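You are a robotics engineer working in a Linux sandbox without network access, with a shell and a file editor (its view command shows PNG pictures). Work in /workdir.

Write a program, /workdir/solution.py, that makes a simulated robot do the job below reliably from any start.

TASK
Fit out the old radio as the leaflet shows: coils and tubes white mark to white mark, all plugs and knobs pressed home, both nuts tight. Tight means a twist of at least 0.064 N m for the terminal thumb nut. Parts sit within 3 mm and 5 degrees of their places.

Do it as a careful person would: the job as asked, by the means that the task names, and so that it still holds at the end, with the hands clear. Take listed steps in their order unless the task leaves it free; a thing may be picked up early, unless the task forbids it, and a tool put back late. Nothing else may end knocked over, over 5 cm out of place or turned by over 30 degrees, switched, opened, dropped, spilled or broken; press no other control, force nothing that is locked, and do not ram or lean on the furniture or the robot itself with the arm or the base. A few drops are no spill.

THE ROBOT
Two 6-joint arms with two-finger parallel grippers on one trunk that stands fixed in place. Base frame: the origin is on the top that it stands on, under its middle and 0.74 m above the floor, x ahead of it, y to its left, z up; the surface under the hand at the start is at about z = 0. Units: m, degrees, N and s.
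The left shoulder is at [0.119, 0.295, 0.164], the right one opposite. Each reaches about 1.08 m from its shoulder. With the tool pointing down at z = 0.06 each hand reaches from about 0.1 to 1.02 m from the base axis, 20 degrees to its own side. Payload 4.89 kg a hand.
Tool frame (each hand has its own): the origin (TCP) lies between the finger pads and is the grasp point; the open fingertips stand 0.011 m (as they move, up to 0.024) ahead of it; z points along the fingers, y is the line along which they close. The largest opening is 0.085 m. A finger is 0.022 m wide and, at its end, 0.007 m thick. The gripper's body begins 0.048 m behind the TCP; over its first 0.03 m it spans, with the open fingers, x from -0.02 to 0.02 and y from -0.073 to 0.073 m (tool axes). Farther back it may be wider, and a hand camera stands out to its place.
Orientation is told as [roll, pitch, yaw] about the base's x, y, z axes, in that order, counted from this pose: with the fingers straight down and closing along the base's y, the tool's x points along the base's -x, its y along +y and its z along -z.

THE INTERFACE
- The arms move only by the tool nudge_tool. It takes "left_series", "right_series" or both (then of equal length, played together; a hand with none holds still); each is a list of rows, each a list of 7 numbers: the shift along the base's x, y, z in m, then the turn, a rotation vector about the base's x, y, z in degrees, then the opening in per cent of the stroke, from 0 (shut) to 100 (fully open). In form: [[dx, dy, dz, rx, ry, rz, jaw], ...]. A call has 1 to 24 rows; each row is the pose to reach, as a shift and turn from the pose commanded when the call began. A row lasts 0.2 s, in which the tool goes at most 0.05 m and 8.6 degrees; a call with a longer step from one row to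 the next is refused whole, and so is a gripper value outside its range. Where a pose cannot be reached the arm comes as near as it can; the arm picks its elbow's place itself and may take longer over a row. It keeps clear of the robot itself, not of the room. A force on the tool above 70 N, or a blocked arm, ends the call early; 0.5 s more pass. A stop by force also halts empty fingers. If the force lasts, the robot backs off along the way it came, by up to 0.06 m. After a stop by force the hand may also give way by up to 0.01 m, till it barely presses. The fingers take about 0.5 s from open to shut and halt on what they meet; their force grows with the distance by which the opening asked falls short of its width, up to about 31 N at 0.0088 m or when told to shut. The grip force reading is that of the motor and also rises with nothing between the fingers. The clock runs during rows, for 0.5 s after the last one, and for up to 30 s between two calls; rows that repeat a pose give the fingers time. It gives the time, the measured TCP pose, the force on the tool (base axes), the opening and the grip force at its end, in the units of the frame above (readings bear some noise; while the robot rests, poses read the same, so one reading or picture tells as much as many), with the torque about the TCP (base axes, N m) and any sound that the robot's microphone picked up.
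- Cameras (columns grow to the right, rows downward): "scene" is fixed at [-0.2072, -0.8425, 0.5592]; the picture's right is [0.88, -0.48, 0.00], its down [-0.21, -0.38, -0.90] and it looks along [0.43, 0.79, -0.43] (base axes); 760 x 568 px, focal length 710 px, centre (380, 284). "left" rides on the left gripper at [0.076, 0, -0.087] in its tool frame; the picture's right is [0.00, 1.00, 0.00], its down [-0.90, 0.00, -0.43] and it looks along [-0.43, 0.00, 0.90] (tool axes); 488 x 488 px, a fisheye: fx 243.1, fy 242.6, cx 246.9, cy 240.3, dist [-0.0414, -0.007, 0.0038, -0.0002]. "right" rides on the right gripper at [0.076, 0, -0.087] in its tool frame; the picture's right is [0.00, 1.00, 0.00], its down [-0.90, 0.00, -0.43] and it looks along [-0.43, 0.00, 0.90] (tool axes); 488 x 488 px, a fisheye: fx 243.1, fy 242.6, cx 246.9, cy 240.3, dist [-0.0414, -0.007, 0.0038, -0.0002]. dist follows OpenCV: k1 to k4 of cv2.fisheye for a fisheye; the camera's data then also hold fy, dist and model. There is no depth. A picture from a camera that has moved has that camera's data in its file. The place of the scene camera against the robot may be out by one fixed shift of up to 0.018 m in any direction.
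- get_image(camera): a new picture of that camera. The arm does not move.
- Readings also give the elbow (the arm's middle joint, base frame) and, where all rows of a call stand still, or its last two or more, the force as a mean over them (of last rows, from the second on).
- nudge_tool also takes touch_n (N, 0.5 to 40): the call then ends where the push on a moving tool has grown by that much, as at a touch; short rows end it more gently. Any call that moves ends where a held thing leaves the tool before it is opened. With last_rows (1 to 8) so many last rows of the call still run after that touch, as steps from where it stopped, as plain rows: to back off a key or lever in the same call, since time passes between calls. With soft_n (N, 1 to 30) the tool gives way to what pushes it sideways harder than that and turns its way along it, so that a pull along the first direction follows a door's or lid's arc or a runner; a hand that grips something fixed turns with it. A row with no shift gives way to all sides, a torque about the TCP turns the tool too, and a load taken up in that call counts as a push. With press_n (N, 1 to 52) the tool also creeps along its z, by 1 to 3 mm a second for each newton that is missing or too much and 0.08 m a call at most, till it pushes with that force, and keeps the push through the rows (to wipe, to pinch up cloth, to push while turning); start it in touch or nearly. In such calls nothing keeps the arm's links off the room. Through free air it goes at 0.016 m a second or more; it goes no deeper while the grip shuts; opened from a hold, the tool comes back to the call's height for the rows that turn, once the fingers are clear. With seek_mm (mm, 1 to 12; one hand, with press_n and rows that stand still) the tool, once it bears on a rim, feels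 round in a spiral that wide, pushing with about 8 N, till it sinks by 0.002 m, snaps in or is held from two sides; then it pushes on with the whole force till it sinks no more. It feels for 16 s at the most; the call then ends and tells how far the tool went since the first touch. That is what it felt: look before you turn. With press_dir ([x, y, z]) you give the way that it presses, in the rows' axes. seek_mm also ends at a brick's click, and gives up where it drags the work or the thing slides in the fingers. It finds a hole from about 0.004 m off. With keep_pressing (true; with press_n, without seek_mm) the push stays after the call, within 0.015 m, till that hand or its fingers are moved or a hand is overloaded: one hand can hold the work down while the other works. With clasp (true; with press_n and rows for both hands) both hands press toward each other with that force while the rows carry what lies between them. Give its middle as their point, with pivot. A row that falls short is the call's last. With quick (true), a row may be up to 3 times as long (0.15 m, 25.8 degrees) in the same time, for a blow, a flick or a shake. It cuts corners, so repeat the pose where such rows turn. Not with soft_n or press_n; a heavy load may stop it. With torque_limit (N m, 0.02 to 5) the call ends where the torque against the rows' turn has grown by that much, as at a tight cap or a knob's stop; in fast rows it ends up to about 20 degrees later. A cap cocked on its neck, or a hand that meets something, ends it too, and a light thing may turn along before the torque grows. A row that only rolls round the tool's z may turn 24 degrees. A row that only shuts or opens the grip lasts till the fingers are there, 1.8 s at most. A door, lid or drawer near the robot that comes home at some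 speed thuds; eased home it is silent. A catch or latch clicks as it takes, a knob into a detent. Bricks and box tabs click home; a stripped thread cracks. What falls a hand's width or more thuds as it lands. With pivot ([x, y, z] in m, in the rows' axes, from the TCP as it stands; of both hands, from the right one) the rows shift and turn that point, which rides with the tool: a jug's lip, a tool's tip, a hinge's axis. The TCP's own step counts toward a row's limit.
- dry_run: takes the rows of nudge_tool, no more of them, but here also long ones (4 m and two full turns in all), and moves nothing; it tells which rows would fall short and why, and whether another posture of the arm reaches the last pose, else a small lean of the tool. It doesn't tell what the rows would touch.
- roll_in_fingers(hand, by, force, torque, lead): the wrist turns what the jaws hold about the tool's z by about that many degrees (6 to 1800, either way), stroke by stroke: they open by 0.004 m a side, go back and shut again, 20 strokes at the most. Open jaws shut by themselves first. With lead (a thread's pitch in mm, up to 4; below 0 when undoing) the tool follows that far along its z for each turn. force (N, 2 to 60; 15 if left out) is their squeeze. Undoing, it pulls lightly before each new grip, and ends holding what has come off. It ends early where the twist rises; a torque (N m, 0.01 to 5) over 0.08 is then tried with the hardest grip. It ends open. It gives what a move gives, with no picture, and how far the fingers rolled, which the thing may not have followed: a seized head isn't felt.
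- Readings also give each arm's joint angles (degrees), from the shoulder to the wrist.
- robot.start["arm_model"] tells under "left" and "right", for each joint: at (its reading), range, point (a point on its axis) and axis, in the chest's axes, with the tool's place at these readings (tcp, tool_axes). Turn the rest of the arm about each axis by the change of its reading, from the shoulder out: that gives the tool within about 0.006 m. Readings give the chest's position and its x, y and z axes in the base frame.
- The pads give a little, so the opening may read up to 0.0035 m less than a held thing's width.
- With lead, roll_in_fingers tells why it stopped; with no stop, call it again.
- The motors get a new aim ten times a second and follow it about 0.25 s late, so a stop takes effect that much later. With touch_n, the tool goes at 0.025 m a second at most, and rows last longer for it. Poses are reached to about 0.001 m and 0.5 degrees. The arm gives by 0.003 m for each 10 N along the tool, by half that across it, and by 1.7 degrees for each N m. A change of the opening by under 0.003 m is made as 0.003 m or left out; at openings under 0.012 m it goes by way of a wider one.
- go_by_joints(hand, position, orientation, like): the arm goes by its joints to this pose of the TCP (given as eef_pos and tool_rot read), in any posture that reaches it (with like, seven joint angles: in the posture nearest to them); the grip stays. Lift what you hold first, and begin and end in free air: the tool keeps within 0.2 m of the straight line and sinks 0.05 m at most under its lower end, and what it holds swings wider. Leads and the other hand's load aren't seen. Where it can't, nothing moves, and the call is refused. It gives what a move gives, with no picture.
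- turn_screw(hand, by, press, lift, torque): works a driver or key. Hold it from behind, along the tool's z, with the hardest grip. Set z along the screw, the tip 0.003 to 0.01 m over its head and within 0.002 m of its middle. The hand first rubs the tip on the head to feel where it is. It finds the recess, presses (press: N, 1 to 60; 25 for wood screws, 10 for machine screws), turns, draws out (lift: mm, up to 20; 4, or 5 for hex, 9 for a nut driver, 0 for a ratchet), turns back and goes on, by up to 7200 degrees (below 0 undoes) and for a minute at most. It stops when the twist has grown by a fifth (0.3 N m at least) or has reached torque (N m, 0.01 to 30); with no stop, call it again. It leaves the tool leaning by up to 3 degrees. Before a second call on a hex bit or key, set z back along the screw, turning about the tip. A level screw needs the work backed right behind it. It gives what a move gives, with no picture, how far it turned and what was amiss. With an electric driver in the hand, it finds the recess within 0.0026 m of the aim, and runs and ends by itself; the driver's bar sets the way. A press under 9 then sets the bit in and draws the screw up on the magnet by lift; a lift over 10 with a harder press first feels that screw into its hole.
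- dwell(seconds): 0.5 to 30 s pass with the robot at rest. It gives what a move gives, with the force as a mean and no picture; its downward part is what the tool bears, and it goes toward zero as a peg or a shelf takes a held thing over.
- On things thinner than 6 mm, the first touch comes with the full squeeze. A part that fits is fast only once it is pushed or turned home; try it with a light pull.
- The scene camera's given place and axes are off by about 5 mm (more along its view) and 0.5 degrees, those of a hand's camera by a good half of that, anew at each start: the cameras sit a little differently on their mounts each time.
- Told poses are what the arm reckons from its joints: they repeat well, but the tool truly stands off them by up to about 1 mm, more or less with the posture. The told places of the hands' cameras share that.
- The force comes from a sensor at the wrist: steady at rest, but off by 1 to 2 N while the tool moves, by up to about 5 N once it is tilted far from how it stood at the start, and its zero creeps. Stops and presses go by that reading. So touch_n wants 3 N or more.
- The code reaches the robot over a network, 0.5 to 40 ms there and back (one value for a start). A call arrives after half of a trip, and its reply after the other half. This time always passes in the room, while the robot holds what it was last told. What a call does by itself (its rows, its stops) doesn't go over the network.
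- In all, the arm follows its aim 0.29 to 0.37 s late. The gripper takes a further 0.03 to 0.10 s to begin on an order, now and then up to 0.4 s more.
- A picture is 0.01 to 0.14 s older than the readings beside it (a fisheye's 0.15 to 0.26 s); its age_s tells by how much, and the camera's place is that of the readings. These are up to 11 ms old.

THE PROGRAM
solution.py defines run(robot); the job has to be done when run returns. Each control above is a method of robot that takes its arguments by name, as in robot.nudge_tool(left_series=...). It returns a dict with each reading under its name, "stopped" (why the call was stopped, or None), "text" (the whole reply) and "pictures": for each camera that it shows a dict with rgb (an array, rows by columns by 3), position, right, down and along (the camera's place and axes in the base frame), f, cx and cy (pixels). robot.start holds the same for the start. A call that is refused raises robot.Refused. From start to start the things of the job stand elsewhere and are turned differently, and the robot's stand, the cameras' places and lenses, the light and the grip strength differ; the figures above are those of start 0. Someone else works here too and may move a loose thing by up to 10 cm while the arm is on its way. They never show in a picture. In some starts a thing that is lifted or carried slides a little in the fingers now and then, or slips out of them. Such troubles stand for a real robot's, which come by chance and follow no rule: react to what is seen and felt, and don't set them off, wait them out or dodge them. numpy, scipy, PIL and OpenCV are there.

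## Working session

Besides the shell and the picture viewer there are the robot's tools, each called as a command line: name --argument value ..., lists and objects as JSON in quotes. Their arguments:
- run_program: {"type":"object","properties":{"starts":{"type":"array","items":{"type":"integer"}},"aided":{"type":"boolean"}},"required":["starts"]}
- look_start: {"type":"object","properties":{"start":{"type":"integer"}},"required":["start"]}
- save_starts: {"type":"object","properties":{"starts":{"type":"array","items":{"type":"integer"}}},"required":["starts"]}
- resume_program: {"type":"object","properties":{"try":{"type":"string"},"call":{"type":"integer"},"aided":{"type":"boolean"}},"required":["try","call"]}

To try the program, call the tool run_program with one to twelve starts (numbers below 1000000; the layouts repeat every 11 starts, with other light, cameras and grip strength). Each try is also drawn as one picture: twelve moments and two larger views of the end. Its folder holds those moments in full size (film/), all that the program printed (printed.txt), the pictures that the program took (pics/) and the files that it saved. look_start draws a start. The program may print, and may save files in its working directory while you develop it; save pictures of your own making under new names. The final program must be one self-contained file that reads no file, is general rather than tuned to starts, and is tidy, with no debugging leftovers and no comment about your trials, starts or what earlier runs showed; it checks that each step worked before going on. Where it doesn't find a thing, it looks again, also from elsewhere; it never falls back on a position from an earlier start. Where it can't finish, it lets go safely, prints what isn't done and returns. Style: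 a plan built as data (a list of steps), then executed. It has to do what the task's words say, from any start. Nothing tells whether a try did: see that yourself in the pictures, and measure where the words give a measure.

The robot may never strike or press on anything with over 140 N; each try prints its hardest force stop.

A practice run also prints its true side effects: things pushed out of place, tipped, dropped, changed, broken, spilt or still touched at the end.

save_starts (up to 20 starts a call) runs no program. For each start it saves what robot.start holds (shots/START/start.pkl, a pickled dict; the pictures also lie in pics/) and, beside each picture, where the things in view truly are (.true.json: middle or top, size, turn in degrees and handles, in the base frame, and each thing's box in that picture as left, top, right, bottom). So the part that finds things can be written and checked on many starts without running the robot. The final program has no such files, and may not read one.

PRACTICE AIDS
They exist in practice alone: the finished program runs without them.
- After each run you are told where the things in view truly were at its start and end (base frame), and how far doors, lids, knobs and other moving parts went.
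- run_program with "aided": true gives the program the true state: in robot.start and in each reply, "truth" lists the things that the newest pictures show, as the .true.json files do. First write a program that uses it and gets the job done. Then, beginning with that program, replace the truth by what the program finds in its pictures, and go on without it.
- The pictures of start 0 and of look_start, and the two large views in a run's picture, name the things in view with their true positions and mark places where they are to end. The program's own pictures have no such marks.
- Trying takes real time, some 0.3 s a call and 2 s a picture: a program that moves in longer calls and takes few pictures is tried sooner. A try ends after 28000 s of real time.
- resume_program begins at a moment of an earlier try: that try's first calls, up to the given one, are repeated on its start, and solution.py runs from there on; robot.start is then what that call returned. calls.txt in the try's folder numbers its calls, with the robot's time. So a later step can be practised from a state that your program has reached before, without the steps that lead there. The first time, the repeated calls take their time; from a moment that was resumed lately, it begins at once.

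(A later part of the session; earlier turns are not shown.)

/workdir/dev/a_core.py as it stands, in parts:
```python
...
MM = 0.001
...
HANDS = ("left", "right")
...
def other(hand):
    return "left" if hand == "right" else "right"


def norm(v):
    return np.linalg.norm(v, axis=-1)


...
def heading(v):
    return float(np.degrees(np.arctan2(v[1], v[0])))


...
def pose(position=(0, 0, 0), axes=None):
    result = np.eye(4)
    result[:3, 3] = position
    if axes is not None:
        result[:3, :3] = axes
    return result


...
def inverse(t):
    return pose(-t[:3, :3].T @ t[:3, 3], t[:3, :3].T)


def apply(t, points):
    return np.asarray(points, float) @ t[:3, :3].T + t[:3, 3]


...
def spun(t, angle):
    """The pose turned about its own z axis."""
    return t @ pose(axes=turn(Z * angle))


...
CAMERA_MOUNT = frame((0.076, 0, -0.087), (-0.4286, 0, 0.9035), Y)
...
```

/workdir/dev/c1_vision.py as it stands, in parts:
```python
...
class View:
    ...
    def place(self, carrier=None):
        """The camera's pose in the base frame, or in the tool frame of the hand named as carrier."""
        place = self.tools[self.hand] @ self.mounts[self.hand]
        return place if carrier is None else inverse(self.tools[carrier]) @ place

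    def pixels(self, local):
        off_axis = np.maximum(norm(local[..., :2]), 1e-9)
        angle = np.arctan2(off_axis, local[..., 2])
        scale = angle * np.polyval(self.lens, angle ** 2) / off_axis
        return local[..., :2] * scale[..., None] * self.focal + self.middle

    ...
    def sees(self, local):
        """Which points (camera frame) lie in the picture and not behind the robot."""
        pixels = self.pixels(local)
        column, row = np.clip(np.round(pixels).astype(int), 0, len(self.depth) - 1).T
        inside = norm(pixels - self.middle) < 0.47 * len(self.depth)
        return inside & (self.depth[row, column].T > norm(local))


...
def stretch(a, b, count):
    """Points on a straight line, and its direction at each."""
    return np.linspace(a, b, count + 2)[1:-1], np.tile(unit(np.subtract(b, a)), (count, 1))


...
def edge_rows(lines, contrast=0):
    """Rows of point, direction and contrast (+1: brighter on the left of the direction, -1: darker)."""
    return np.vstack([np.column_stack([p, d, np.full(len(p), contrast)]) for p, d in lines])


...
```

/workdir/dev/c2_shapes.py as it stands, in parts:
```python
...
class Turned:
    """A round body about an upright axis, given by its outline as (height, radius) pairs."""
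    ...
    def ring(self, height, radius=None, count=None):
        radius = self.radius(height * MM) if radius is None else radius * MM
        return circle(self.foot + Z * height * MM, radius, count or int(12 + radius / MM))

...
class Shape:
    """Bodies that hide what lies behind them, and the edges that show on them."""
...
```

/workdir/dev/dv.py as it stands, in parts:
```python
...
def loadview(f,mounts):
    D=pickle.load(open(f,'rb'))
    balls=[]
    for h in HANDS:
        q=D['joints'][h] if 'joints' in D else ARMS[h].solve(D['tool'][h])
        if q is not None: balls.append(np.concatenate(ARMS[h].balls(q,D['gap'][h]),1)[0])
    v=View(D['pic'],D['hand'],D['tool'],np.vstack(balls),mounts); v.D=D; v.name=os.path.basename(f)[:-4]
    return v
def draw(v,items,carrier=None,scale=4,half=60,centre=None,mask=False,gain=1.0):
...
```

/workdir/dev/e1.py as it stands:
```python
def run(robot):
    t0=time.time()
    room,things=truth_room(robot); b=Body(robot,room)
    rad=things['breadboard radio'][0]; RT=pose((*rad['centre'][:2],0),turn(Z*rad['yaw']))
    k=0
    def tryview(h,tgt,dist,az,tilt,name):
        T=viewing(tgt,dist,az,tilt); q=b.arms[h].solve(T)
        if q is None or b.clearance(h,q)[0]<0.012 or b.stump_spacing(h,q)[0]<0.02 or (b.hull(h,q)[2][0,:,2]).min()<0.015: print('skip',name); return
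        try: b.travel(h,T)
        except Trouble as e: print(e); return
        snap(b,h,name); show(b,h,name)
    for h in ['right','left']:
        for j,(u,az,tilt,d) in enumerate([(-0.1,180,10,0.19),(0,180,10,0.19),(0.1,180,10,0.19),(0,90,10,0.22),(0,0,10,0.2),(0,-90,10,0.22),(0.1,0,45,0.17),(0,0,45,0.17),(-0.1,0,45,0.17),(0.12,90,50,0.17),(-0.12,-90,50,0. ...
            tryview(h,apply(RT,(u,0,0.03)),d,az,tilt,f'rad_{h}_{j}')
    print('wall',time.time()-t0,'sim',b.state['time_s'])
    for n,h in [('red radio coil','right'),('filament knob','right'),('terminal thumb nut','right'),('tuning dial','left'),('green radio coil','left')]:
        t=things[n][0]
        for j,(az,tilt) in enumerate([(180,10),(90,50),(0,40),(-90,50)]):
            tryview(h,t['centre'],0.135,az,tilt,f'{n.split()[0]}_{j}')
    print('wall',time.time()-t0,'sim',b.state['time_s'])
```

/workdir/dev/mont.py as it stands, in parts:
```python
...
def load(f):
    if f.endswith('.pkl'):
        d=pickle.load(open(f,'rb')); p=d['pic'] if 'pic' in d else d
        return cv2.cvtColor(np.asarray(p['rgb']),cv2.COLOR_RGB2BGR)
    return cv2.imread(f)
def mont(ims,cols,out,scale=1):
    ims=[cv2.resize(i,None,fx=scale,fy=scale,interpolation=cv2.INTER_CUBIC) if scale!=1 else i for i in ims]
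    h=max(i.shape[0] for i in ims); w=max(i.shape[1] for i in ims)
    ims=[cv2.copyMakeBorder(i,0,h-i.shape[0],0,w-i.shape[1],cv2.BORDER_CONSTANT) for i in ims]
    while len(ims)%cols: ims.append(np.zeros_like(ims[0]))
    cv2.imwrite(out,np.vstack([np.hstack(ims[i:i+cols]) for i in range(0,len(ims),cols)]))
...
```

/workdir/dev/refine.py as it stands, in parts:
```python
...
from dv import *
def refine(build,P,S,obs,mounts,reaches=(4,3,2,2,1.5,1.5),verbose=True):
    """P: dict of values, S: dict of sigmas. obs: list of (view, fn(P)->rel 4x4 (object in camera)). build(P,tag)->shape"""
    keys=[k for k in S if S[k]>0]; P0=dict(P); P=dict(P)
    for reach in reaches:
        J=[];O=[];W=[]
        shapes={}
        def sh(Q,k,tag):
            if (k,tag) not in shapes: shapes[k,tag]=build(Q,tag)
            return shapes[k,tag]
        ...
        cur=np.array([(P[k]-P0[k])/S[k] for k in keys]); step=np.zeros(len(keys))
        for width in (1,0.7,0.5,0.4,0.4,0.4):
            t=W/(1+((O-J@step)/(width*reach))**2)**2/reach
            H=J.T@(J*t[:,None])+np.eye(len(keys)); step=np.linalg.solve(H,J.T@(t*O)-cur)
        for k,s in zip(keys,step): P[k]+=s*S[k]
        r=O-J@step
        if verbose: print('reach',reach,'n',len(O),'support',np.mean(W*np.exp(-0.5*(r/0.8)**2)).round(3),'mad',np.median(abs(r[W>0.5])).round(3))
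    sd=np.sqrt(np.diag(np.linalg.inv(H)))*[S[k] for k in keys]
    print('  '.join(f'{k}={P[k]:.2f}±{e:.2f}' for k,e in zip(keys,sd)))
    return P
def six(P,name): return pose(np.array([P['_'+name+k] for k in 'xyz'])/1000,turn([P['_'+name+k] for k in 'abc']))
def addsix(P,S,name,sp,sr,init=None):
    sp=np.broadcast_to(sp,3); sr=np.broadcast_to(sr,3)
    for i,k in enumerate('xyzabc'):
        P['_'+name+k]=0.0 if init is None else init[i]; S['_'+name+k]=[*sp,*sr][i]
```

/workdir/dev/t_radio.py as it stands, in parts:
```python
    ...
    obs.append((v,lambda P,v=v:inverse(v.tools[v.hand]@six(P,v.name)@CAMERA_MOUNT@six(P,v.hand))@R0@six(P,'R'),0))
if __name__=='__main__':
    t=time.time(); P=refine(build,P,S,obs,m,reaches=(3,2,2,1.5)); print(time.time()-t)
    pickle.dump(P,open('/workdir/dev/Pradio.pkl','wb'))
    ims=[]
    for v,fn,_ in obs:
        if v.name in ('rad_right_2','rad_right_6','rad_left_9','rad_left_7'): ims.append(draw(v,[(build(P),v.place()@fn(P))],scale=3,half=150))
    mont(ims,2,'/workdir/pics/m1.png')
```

View /workdir/pics/m1.png

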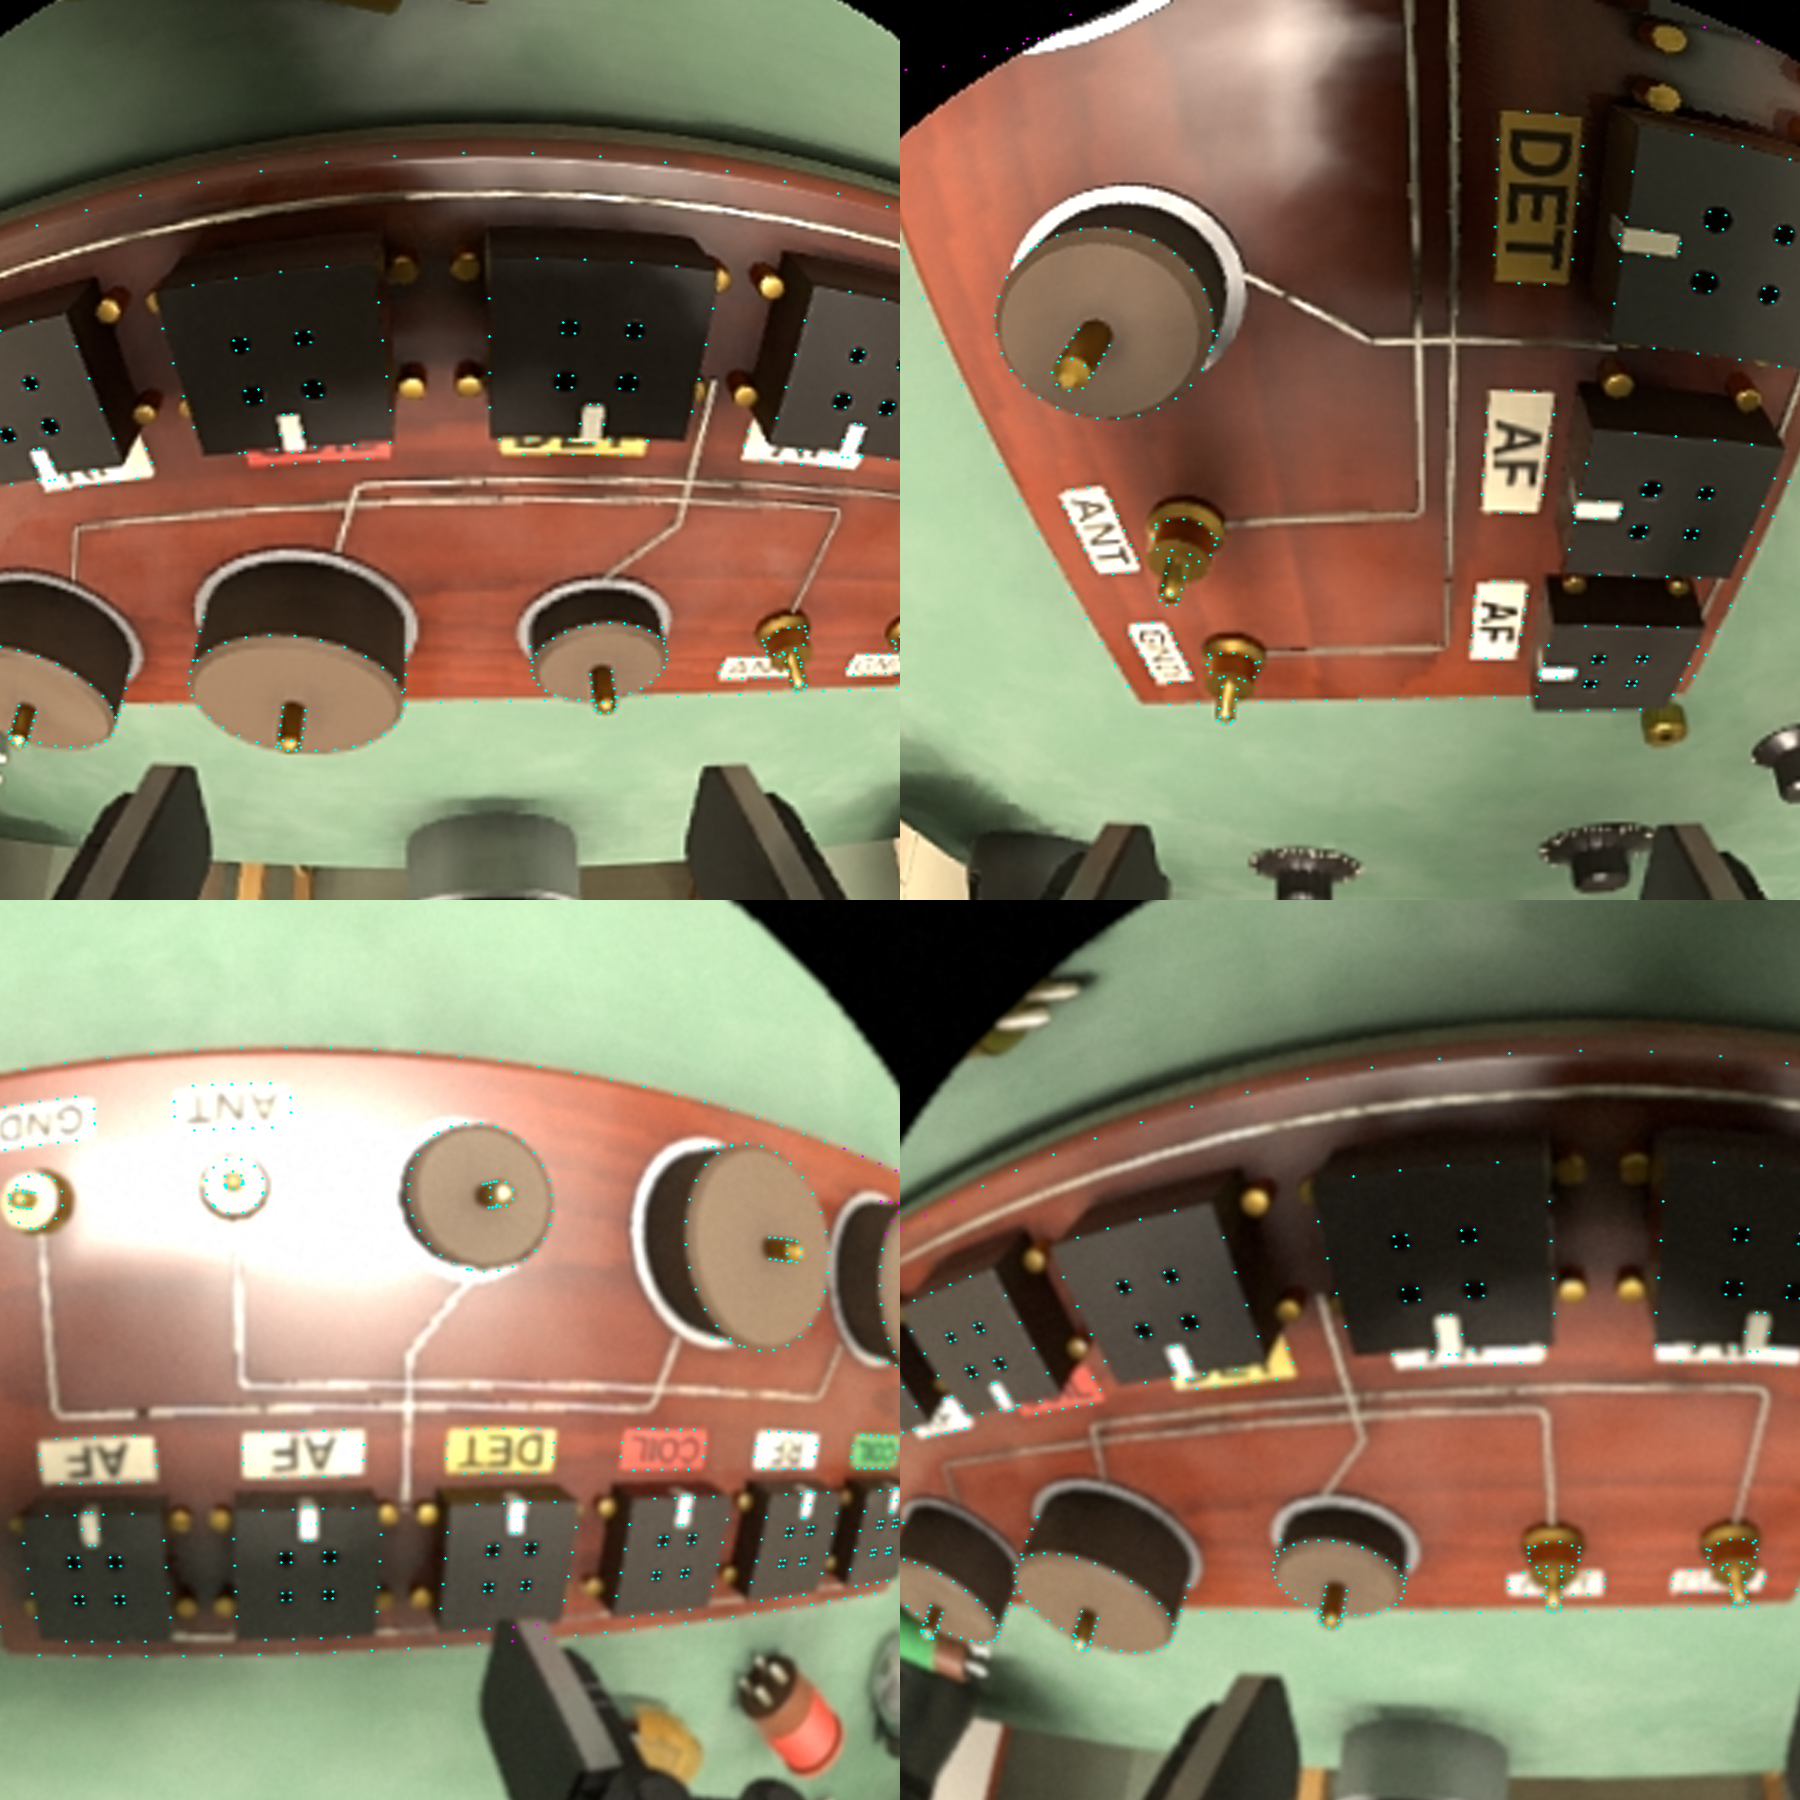

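```bash
cd /workdir/dev && sed -i "s/for k,e in zip(keys,sd)))/for k,e in zip(keys,sd) if not k.startswith('_') or k[1:-1] in show))/; s/verbose=True):/verbose=True,show=()):/" refine.py && cat > t_post.py <<'EOF'
from t_radio import *
import t_radio
P=pickle.load(open('Pradio.pkl','rb'))
P.update(fr=8.5,fz=28,cr=6.5,cz=35,pt=47,pr=2)
S={k:0 for k in P}; S.update(fr=1,fz=2,cr=1,cz=2,pt=2,pr=0.5,py=0.5,p1x=.5,p2x=.5)
def build(P,tag=None):
    g=type('g',(),P); bodies=[];plain=[]
    for x in (g.p1x,g.p2x):
        fl=Turned([(25,g.fr),(g.fz,g.fr)],(x,g.py),spacing=20);co=Turned([(g.fz,g.cr),(g.cz,g.cr)],(x,g.py),spacing=20); st=Turned([(g.cz,g.pr),(g.pt,g.pr)],(x,g.py),spacing=3.3)
        bodies+=[fl,co,st]; plain+=[fl.ring(g.fz,count=16),fl.ring(25,count=16),co.ring(g.cz,count=16),st.ring(g.pt,count=6)]
    return Shape(bodies,edge_rows(plain))
P=refine(build,P,S,obs,m,reaches=(3,2,2,1.5))
ims=[]
for v,fn,_ in obs:
    if v.name in ('rad_right_9','rad_right_6','rad_left_9','rad_left_6','rad_left_2','rad_left_7'):
        T=v.place()@fn(P); c=v.pixels(apply(fn(P),(0.1,-0.0476,0.036)))
        ims.append(draw(v,[(build(P),T)],scale=10,half=25,centre=c))
mont(ims,3,'/workdir/pics/m1.png')
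EOF
python3 t_post.py
cat > t_plug.py <<'EOF'
from refine import *
PR=pickle.load(open('/workdir/dev/Pradio.pkl','rb')); m={h:CAMERA_MOUNT@six(PR,h) for h in HANDS}
def build(P,tag):
    g=type('g',(),P)
    if tag=='coil':
        body=Turned([(0,g.cb),(g.c1,g.cb),(g.c1,g.cw),(g.c2,g.cw),(g.c2,g.cb),(g.c3,g.cb),(g.c3,g.cf),(g.c4,g.cf)],spacing=3.1); r=g.cb
        rings=[body.ring(0,g.cb,28),body.ring(g.c1,g.cw,28),body.ring(g.c2,g.cw,28),body.ring(g.c3,g.cf,28),body.ring(g.c4,g.cf,28)]
    else:
        body=Turned([(0,g.tb),(g.t1,g.tb),(g.t1,g.tn),(34,g.r34),(g.t2,g.r44),(52,g.r52),(60,g.r60),(66,g.r66),(72,g.r72),(78,g.r78),(84,g.r84),(89,g.r89),(g.t3,0)],spacing=3.1); r=g.tb
        rings=[body.ring(0,g.tb,28),body.ring(g.t1,g.tb,28),body.ring(g.t2,g.r44,28)]
    pins=[Turned([(-g.pl,g.pt),(-g.pl+2.5,pr),(0,pr)],(u*g.pp,w*g.pp),spacing=2.1) for u,pr in ((1,g.p1),(-1,g.p2)) for w in (-1,1)]
    a,b=[np.array([r+0.2,s*g.mw,0])*MM for s in (1,-1)]; lo,hi=Z*g.m0*MM,Z*g.m1*MM
    mark=[stretch(a+lo,a+hi,7),stretch(a+hi,b+hi,2),stretch(b+hi,b+lo,7)]
    return Shape([body]+pins,edge_rows(rings),edge_rows(mark,1))
P=dict(cb=15.7,c1=23,cw=16.5,c2=58,c3=62,cf=18,c4=65,tb=15.2,t1=24,tn=12,r34=13.5,t2=44,r44=15.5,r52=17.3,r60=18.4,r66=18.4,r72=16,r78=11.5,r84=11,r89=7,t3=91,pl=14,pt=0.8,pp=5.66,p1=1.9,p2=1.5,mw=2.7,m0=1,m1=16.5)
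S={k:0.7 for k in P}; S.update(pp=0.01,pt=0.3)
if __name__=='__main__':
  ims=[]
  for tag,kind in (('red','coil'),('det','tube')):
    vs=[loadview(f'/workdir/runs/006_start6/{tag}_{n}.pkl',m) for n in ('spin0','spin1','spin2','spin3')]
    B=other(vs[0].hand); inB=pickle.load(open(f'/workdir/runs/006_start6/{tag}_heldB.pkl','rb'))['part']
    sh=build(P,kind); res=[]
    for roll in range(0,360,15):
        t=time.time()
        T,s,c=fit(sh,spun(inB,roll),vs,[0.002,0.002,0.003,3,3,8],carrier=B,camera_sigma=[0.0007]*3+[0.1]*3)
        res.append((s,roll,T)); d=inverse(inB)@T
        print(tag,roll,round(s,3),(d[:3,3]*1000).round(1),d[:2,2]*57.3,round(heading(d[:3,0]),1),c[:3]*1000,round(time.time()-t,2))
    T=max(res,key=lambda r:r[0])[2]; pickle.dump(T,open(f'in_{tag}.pkl','wb'))
    for v in vs: ims.append(draw(v,[(sh,T)],carrier=B,scale=4,half=55))
  mont(ims,4,'/workdir/pics/m2.png')
EOF
python3 t_plug.py
```

```text
reach 3 n 2155 support 0.658 mad 0.445
reach 2 n 2062 support 0.715 mad 0.357
reach 2 n 2065 support 0.721 mad 0.34
reach 1.5 n 2067 support 0.727 mad 0.312
p1x=99.95±0.08  p2x=150.01±0.11  py=-47.51±0.06  fr=8.90±0.06  fz=28.04±0.16  pr=1.52±0.09  pt=45.31±0.18  cr=6.96±0.07  cz=36.90±0.14
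red 0 0.688 [-0.4 -0.   0.1] [0.4941 0.138 ] -12.0 [ 0.3693 -0.145   0.3016] 0.06
red 15 0.589 [-0.5 -0.1  0.1] [0.6412 0.2172] 8.8 [ 0.4645 -0.1636  0.349 ] 0.06
red 30 0.539 [-0.4  0.1  0.1] [ 0.5952 -0.0752] 31.5 [ 0.4226 -0.152   0.3297] 0.06
red 45 0.557 [-0.5  0.1  0. ] [ 0.611  -0.0541] 45.6 [ 0.4592 -0.1803  0.3986] 0.06
red 60 0.568 [-0.4  0.1  0. ] [ 0.5447 -0.0009] 66.4 [ 0.3975 -0.1859  0.4083] 0.06
red 75 0.63 [-0.5 -0.   0.1] [0.6778 0.1258] 75.6 [ 0.4055 -0.1447  0.3058] 0.06
red 90 0.623 [-0.4 -0.   0.1] [0.5875 0.1422] 76.6 [ 0.3867 -0.1404  0.2922] 0.06
red 105 0.582 [-0.4 -0.1  0.1] [0.6919 0.236 ] 101.6 [ 0.4909 -0.1482  0.3094] 0.06
red 120 0.547 [-0.4  0.2 -0. ] [ 0.4915 -0.1457] 123.1 [ 0.4367 -0.1969  0.4389] 0.06
red 135 0.56 [-0.4  0.1  0. ] [ 0.5567 -0.0091] 138.6 [ 0.4437 -0.1805  0.394 ] 0.06
red 150 0.618 [-0.5 -0.   0.1] [0.6592 0.081 ] 162.7 [ 0.3743 -0.1375  0.2896] 0.06
red 165 0.624 [-0.5 -0.   0.1] [0.6306 0.0919] 163.4 [ 0.3578 -0.1407  0.2975] 0.06
red 180 0.613 [-0.4 -0.1  0.1] [0.5827 0.2222] 167.5 [ 0.3744 -0.1638  0.3451] 0.06
red 195 0.593 [-0.6  0.1  0. ] [ 0.6708 -0.004 ] -174.2 [ 0.4153 -0.1702  0.3742] 0.06
red 210 0.563 [-0.5 -0.   0.1] [0.7121 0.1247] -157.0 [ 0.4821 -0.1413  0.298 ] 0.06
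red 225 0.58 [-0.4 -0.   0. ] [0.5879 0.1311] -130.1 [ 0.4511 -0.1904  0.4153] 0.06
red 240 0.651 [-0.6  0.   0.1] [0.752  0.0294] -106.8 [ 0.4019 -0.1413  0.3014] 0.06
red 255 0.655 [-0.4 -0.1  0.1] [0.5258 0.1616] -103.1 [ 0.3877 -0.1686  0.3573] 0.06
red 270 0.648 [-0.3 -0.1  0.1] [0.483  0.1995] -102.0 [ 0.375  -0.1594  0.3325] 0.06
red 285 0.602 [-0.5 -0.   0.1] [0.679  0.1457] -78.8 [ 0.4071 -0.1726  0.3749] 0.06
red 300 0.58 [-0.5 -0.1  0.1] [0.6663 0.2124] -69.5 [ 0.4634 -0.1614  0.3421] 0.06
red 315 0.568 [-0.5  0.1  0.1] [ 0.6686 -0.043 ] -47.5 [ 0.4929 -0.1408  0.3025] 0.06
red 330 0.695 [-0.4  0.   0.1] [0.5669 0.0924] -12.9 [ 0.405  -0.1453  0.3064] 0.06
red 345 0.69 [-0.4 -0.   0.1] [0.5181 0.1174] -12.3 [ 0.3814 -0.1384  0.2881] 0.06
det 0 0.603 [-0.6 -0.6 -0.4] [0.4952 0.2571] -11.8 [ 0.0065  0.213  -0.4239] 0.05
det 15 0.519 [-0.5 -0.7 -0.4] [0.1718 0.328 ] 12.2 [-0.0402  0.2281 -0.462 ] 0.05
det 30 0.516 [-0.6 -0.5 -0.5] [0.2542 0.0798] 15.4 [-0.0427  0.2037 -0.3952] 0.05
det 45 0.504 [-0.1 -0.6 -0.5] [-0.8075  0.1495] 53.1 [ 0.0566  0.231  -0.4676] 0.05
det 60 0.51 [-0.4 -0.6 -0.4] [-0.3955  0.2663] 58.2 [-0.0331  0.2372 -0.485 ] 0.05
det 75 0.576 [-0.6 -0.6 -0.4] [0.4983 0.2709] 78.8 [ 0.0634  0.2585 -0.5345] 0.05
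det 90 0.575 [-0.6 -0.6 -0.4] [0.503 0.29 ] 79.6 [ 0.0344  0.2342 -0.4777] 0.05
det 105 0.512 [-0.7 -0.7 -0.5] [0.6049 0.373 ] 104.0 [ 0.0418  0.2174 -0.4282] 0.05
det 120 0.506 [-0.6 -0.5 -0.5] [0.0947 0.0571] 108.2 [ 0.0211  0.2319 -0.4614] 0.05
det 135 0.494 [-0.4 -0.6 -0.5] [-0.3254  0.2041] 136.7 [ 0.0454  0.2311 -0.4597] 0.05
det 150 0.507 [-0.2 -0.5 -0.4] [-0.5636  0.0753] 145.8 [ 0.0476  0.2503 -0.5183] 0.05
det 165 0.578 [-0.5 -0.6 -0.5] [0.3211 0.2515] 170.4 [ 0.0555  0.1939 -0.3808] 0.05
det 180 0.582 [-0.5 -0.6 -0.5] [0.1796 0.2474] 170.7 [ 0.0426  0.2084 -0.4164] 0.05
det 195 0.526 [-0.6 -0.6 -0.4] [0.4404 0.2909] -165.9 [ 0.012   0.237  -0.4745] 0.05
det 210 0.524 [-0.5 -0.6 -0.5] [0.0661 0.2017] -162.9 [-0.0459  0.2099 -0.4138] 0.05
det 225 0.527 [-0.3 -0.6 -0.5] [-0.3635  0.1898] -125.5 [ 0.0834  0.2188 -0.4382] 0.05
det 240 0.517 [-0.  -1.  -0.5] [-1.0466  0.7428] -117.0 [-0.0677  0.132  -0.2373] 0.05
det 255 0.604 [-0.6 -0.5 -0.5] [0.4269 0.1492] -103.3 [ 0.0428  0.2225 -0.4454] 0.05
det 270 0.6 [-0.5 -0.5 -0.5] [0.3252 0.1252] -101.2 [ 0.0584  0.2138 -0.427 ] 0.05
det 285 0.538 [-0.5 -0.6 -0.4] [-0.0351  0.2321] -77.4 [-0.079   0.2383 -0.4853] 0.05
det 300 0.542 [-0.5 -0.6 -0.4] [-0.037   0.1929] -76.2 [-0.106   0.2312 -0.4668] 0.05
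det 315 0.512 [-0.1 -0.6 -0.5] [-0.6049  0.1269] -36.7 [ 0.0983  0.218  -0.4284] 0.05
det 330 0.606 [-0.5 -0.7 -0.4] [-0.0526  0.2891] -14.5 [ 0.0452  0.2573 -0.5346] 0.05
det 345 0.605 [-0.6 -0.6 -0.4] [0.4303 0.2844] -13.0 [ 0.0443  0.2267 -0.458 ] 0.05
```

View /workdir/pics/m1.png

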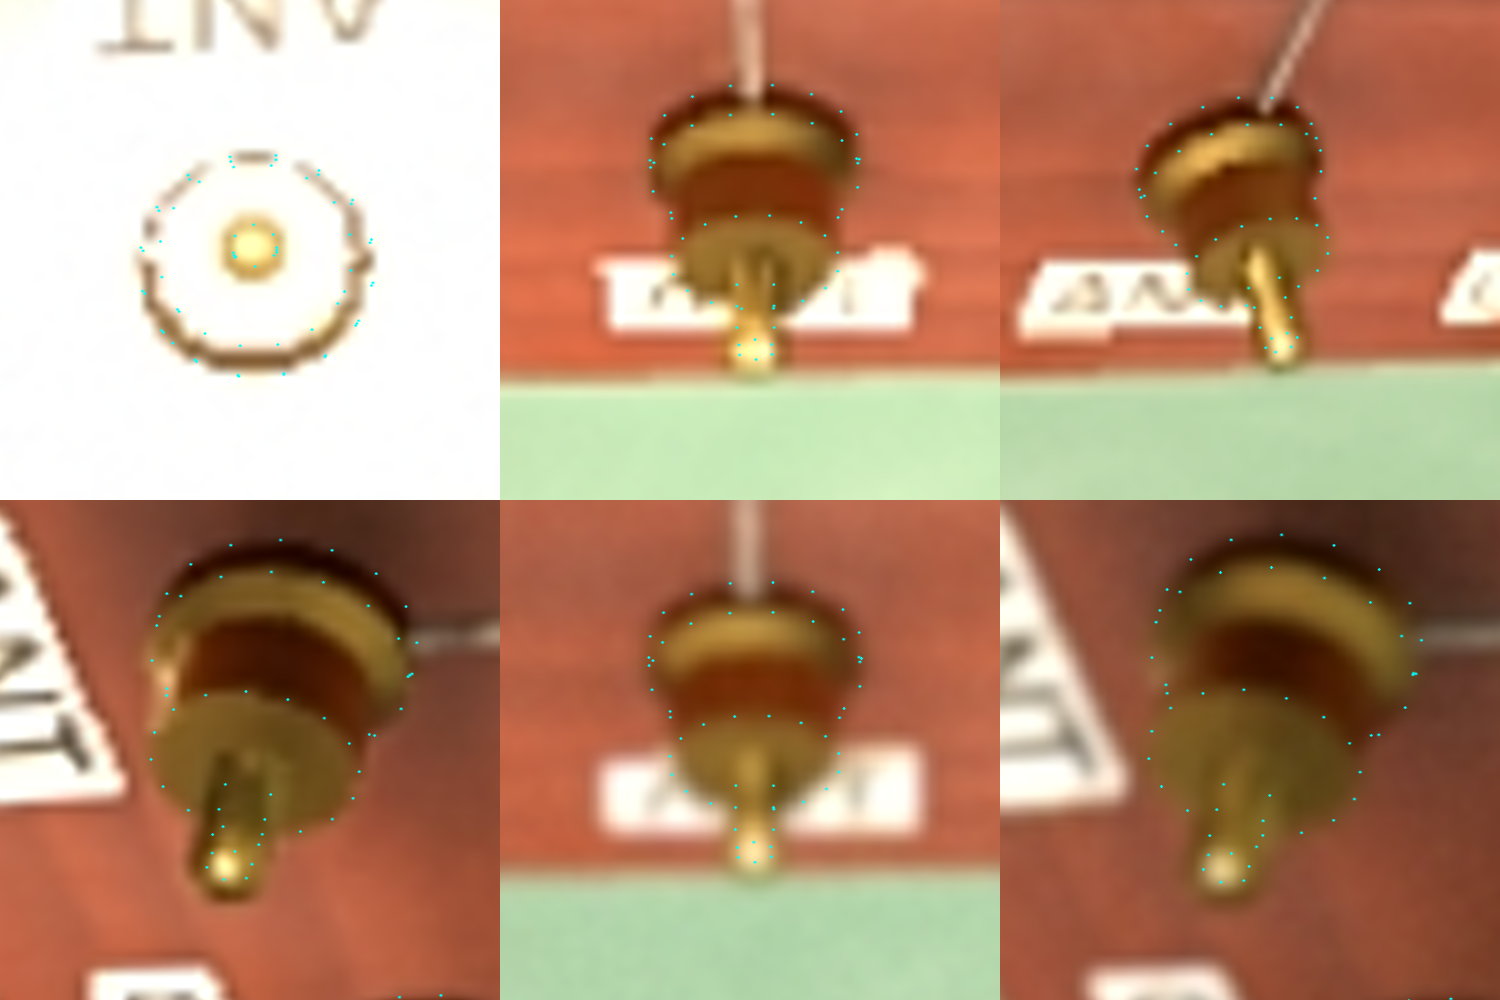

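View /workdir/pics/m2.png

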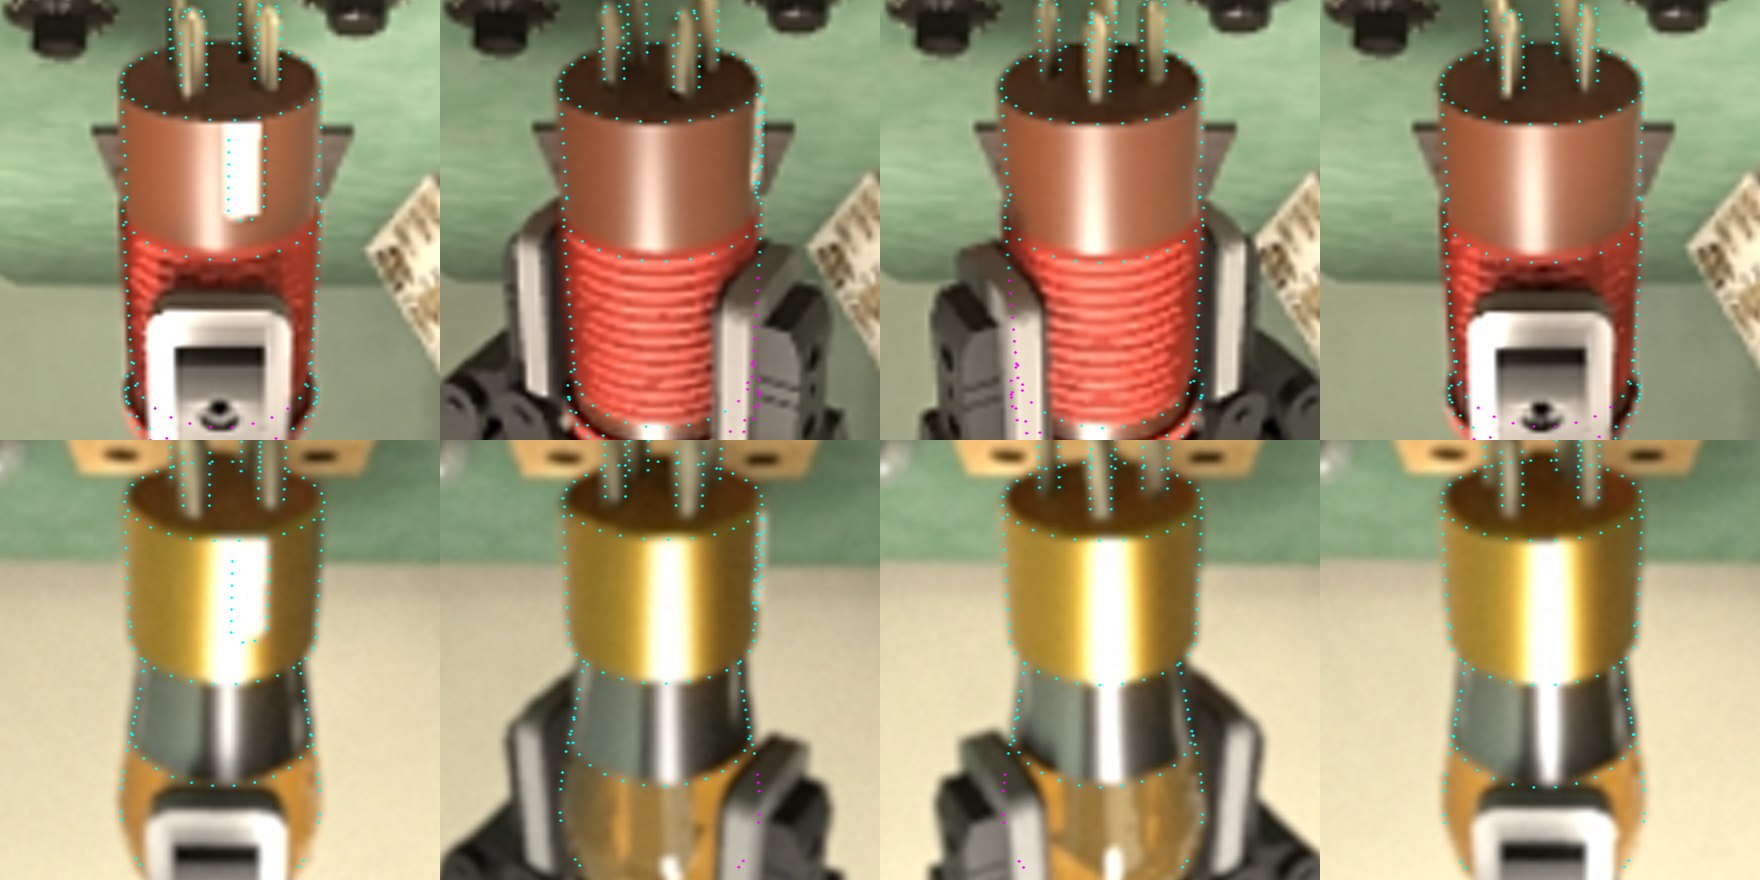

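```bash
cd /workdir/dev && cat > t_plug2.py <<'EOF'
from t_plug import *
obs=[]
for h in HANDS: addsix(P,S,'m'+h,0.4,0.05)
cam=lambda P,v: v.place()@six(P,'m'+v.hand)
def best(sh,T0,vs,sig,carrier=None):
    return max((fit(sh,spun(T0,r),vs,sig,carrier=carrier)[:2] for r in (-15,0,15)),key=lambda r:r[1])[0]
for tag,kind in (('red','coil'),('det','tube')):
    L=lambda n: loadview(f'/workdir/runs/006_start6/{tag}_{n}.pkl',m)
    T=pickle.load(open(f'in_{tag}.pkl','rb')); addsix(P,S,tag+'B',1,1)
    vs=[L(n) for n in ('spin0','spin1','spin2','spin3','heldB')]; B=other(vs[0].hand); A=vs[0].hand
    for v in vs: obs.append((v,lambda P,v=v,T=T,B=B,tag=tag:inverse(cam(P,v))@v.tools[B]@T@six(P,tag+'B'),kind))
    vs=[L(n) for n in ('heldA','preA','preB')]; addsix(P,S,tag+'A',1,1)
    T=best(build(P,kind),vs[0].D['part'],vs,[0.002,0.002,0.003,3,3,8],A); d=inverse(vs[0].D['part'])@T; print(tag,'inA',d[:3,3]*1000,d[:2,2]*57.3,heading(d[:3,0]))
    for v in vs: obs.append((v,lambda P,v=v,T=T,A=A,tag=tag:inverse(cam(P,v))@v.tools[A]@T@six(P,tag+'A'),kind))
    vs=[L('hover')]; T0=vs[0].D['part']
    vs+=[loadview(f,m) for f in sorted(glob.glob('/workdir/runs/005_start6/r*.pkl'))]
    vs=[v for v in vs if v.sees(apply(inverse(v.place()),apply(T0,[(0,0,0.03)]))).all() and norm(v.place()[:3,3]-T0[:3,3])<0.24 and v.place()[2,3]>0.14]
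    T=best(build(P,kind),T0,vs,[0.003,0.003,0.003,5,5,8]); addsix(P,S,tag+'T',1,1); print(tag,'table',len(vs),T[:3,3]*1000,np.degrees(np.arcsin(T[2,2])),np.degrees(np.arcsin(T[2,0])),heading(T[:3,2]),heading(T0[:3,2]))
    for v in vs: obs.append((v,lambda P,v=v,T=T,tag=tag:inverse(cam(P,v))@T@six(P,tag+'T'),kind))
P=refine(build,P,S,obs,m,reaches=(3,2,2,1.5))
ims=[draw(v,[(build(P,k),v.place()@fn(P))],scale=3,half=65) for v,fn,k in obs if 'spin' not in v.name and 'rad' not in v.name and 'preA' not in v.name]
mont(ims,5,'/workdir/pics/m1.png')
EOF
python3 t_plug2.py | fold -w 220
cat > t_small.py <<'EOF'
from refine import *
import json
PR=pickle.load(open('/workdir/dev/Pradio.pkl','rb')); m={h:CAMERA_MOUNT@six(PR,h) for h in HANDS}
tr=json.load(open('/workdir/shots/6/pics/000_right.true.json'))['things']
def build(P,tag):
    g=type('g',(),P)
    if tag=='dial': b=Turned([(0,g.dR),(g.dh,g.dR),(g.dz,g.dr),(g.dt,g.dr)],spacing=3.3); r=[b.ring(g.dh,g.dR,40),b.ring(g.dt,g.dr,28)]
    if tag=='knob': b=Turned([(0,g.kR),(g.kh,g.kR),(g.kz,g.kr),(g.kt,g.kr)],spacing=3.3); r=[b.ring(g.kh,g.kR,40),b.ring(g.kt,g.kr,28)]
    if tag=='nut': b=Turned([(0,g.nR),(g.nt,g.nR)],spacing=2.5); r=[b.ring(0,g.nR,20),b.ring(g.nt,g.nR,20),b.ring(g.nt,g.nr,8)]
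    return Shape([b],edge_rows(r))
P=dict(dR=35,dh=2,dz=10,dr=17,dt=25,kR=21,kh=2,kz=8,kr=11.5,kt=25,nR=9,nt=11,nr=2.5); S={k:1.0 for k in P}
vs=[loadview(f,m) for f in sorted(glob.glob('/workdir/runs/005_start6/*.pkl'))]; obs=[]
for i,t in enumerate(tr):
    k={'tuning dial':'dial','filament knob':'knob','terminal thumb nut':'nut'}.get(t['name'])
    if not k: continue
    T0=pose((*t['centre'][:2],0)); addsix(P,S,f'o{i}',(1,1,0.01),0.01)
    for v in vs:
        if v.sees(apply(inverse(v.place()),apply(T0,[(0,0,0.01)]))).all() and norm(v.place()[:3,3]-T0[:3,3])<0.24: obs.append((v,lambda P,v=v,T0=T0,i=i:inverse(v.place())@T0@six(P,f'o{i}'),k))
P=refine(build,P,S,obs,m,reaches=(3,2,2,1.5))
ims=[]
for v,fn,k in sorted(obs,key=lambda o:norm(o[1](P)[:3,3]))[:12]:
    h=50 if k=='dial' else 33 if k=='knob' else 20
    ims.append(draw(v,[(build(P,k),v.place()@fn(P))],scale=200//h,half=h))
mont(ims,4,'/workdir/pics/m2.png')
EOF
python3 t_small.py | fold -w 220
```

```text
red inA [ 0.1255  0.4572 -0.1765] [ 0.4991 -0.1961] -12.18267223649044
red table 2 [414.1377 149.3916  15.378 ] 2.950150234894035 -6.275420216855003 54.24801591882386 62.0
det inA [-0.1718  0.0666  0.3669] [ 1.1512 -0.5211] -14.469817061621594
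det table 4 [417.2141  29.4082  13.0541] 6.01372022532775 -22.07783242629976 72.7151338365311 79.0
reach 3 n 3618 support 0.588 mad 0.555
reach 2 n 3671 support 0.612 mad 0.498
reach 2 n 3652 support 0.61 mad 0.495
reach 1.5 n 3654 support 0.613 mad 0.448
cb=15.76±0.07  c1=22.76±0.19  cw=16.53±0.07  c2=57.38±0.22  c3=62.36±0.23  cf=17.97±0.10  c4=65.89±0.25  tb=15.02±0.06  t1=24.04±0.18  tn=12.24±0.46  r34=14.46±0.22  t2=43.19±0.21  r44=15.95±0.11  r52=17.18±0.22  r60=18.
46±0.27  r66=18.26±0.33  r72=16.22±0.40  r78=11.79±0.46  r84=11.34±0.46  r89=7.01±0.54  t3=91.00±0.70  pl=13.63±0.35  pt=0.74±0.18  pp=5.66±0.01  p1=1.83±0.07  p2=1.12±0.06  mw=2.96±0.22  m0=1.00±0.70  m1=16.42±0.48
reach 3 n 795 support 0.624 mad 0.494
reach 2 n 790 support 0.674 mad 0.409
reach 2 n 791 support 0.681 mad 0.386
reach 1.5 n 789 support 0.684 mad 0.374
dR=34.90±0.10  dh=1.65±0.25  dz=10.00±1.00  dr=17.21±0.13  dt=22.85±0.22  kR=21.05±0.10  kh=0.22±0.25  kz=8.00±1.00  kr=10.18±0.09  kt=24.68±0.17  nR=8.65±0.09  nt=10.71±0.16  nr=2.21±0.18
```

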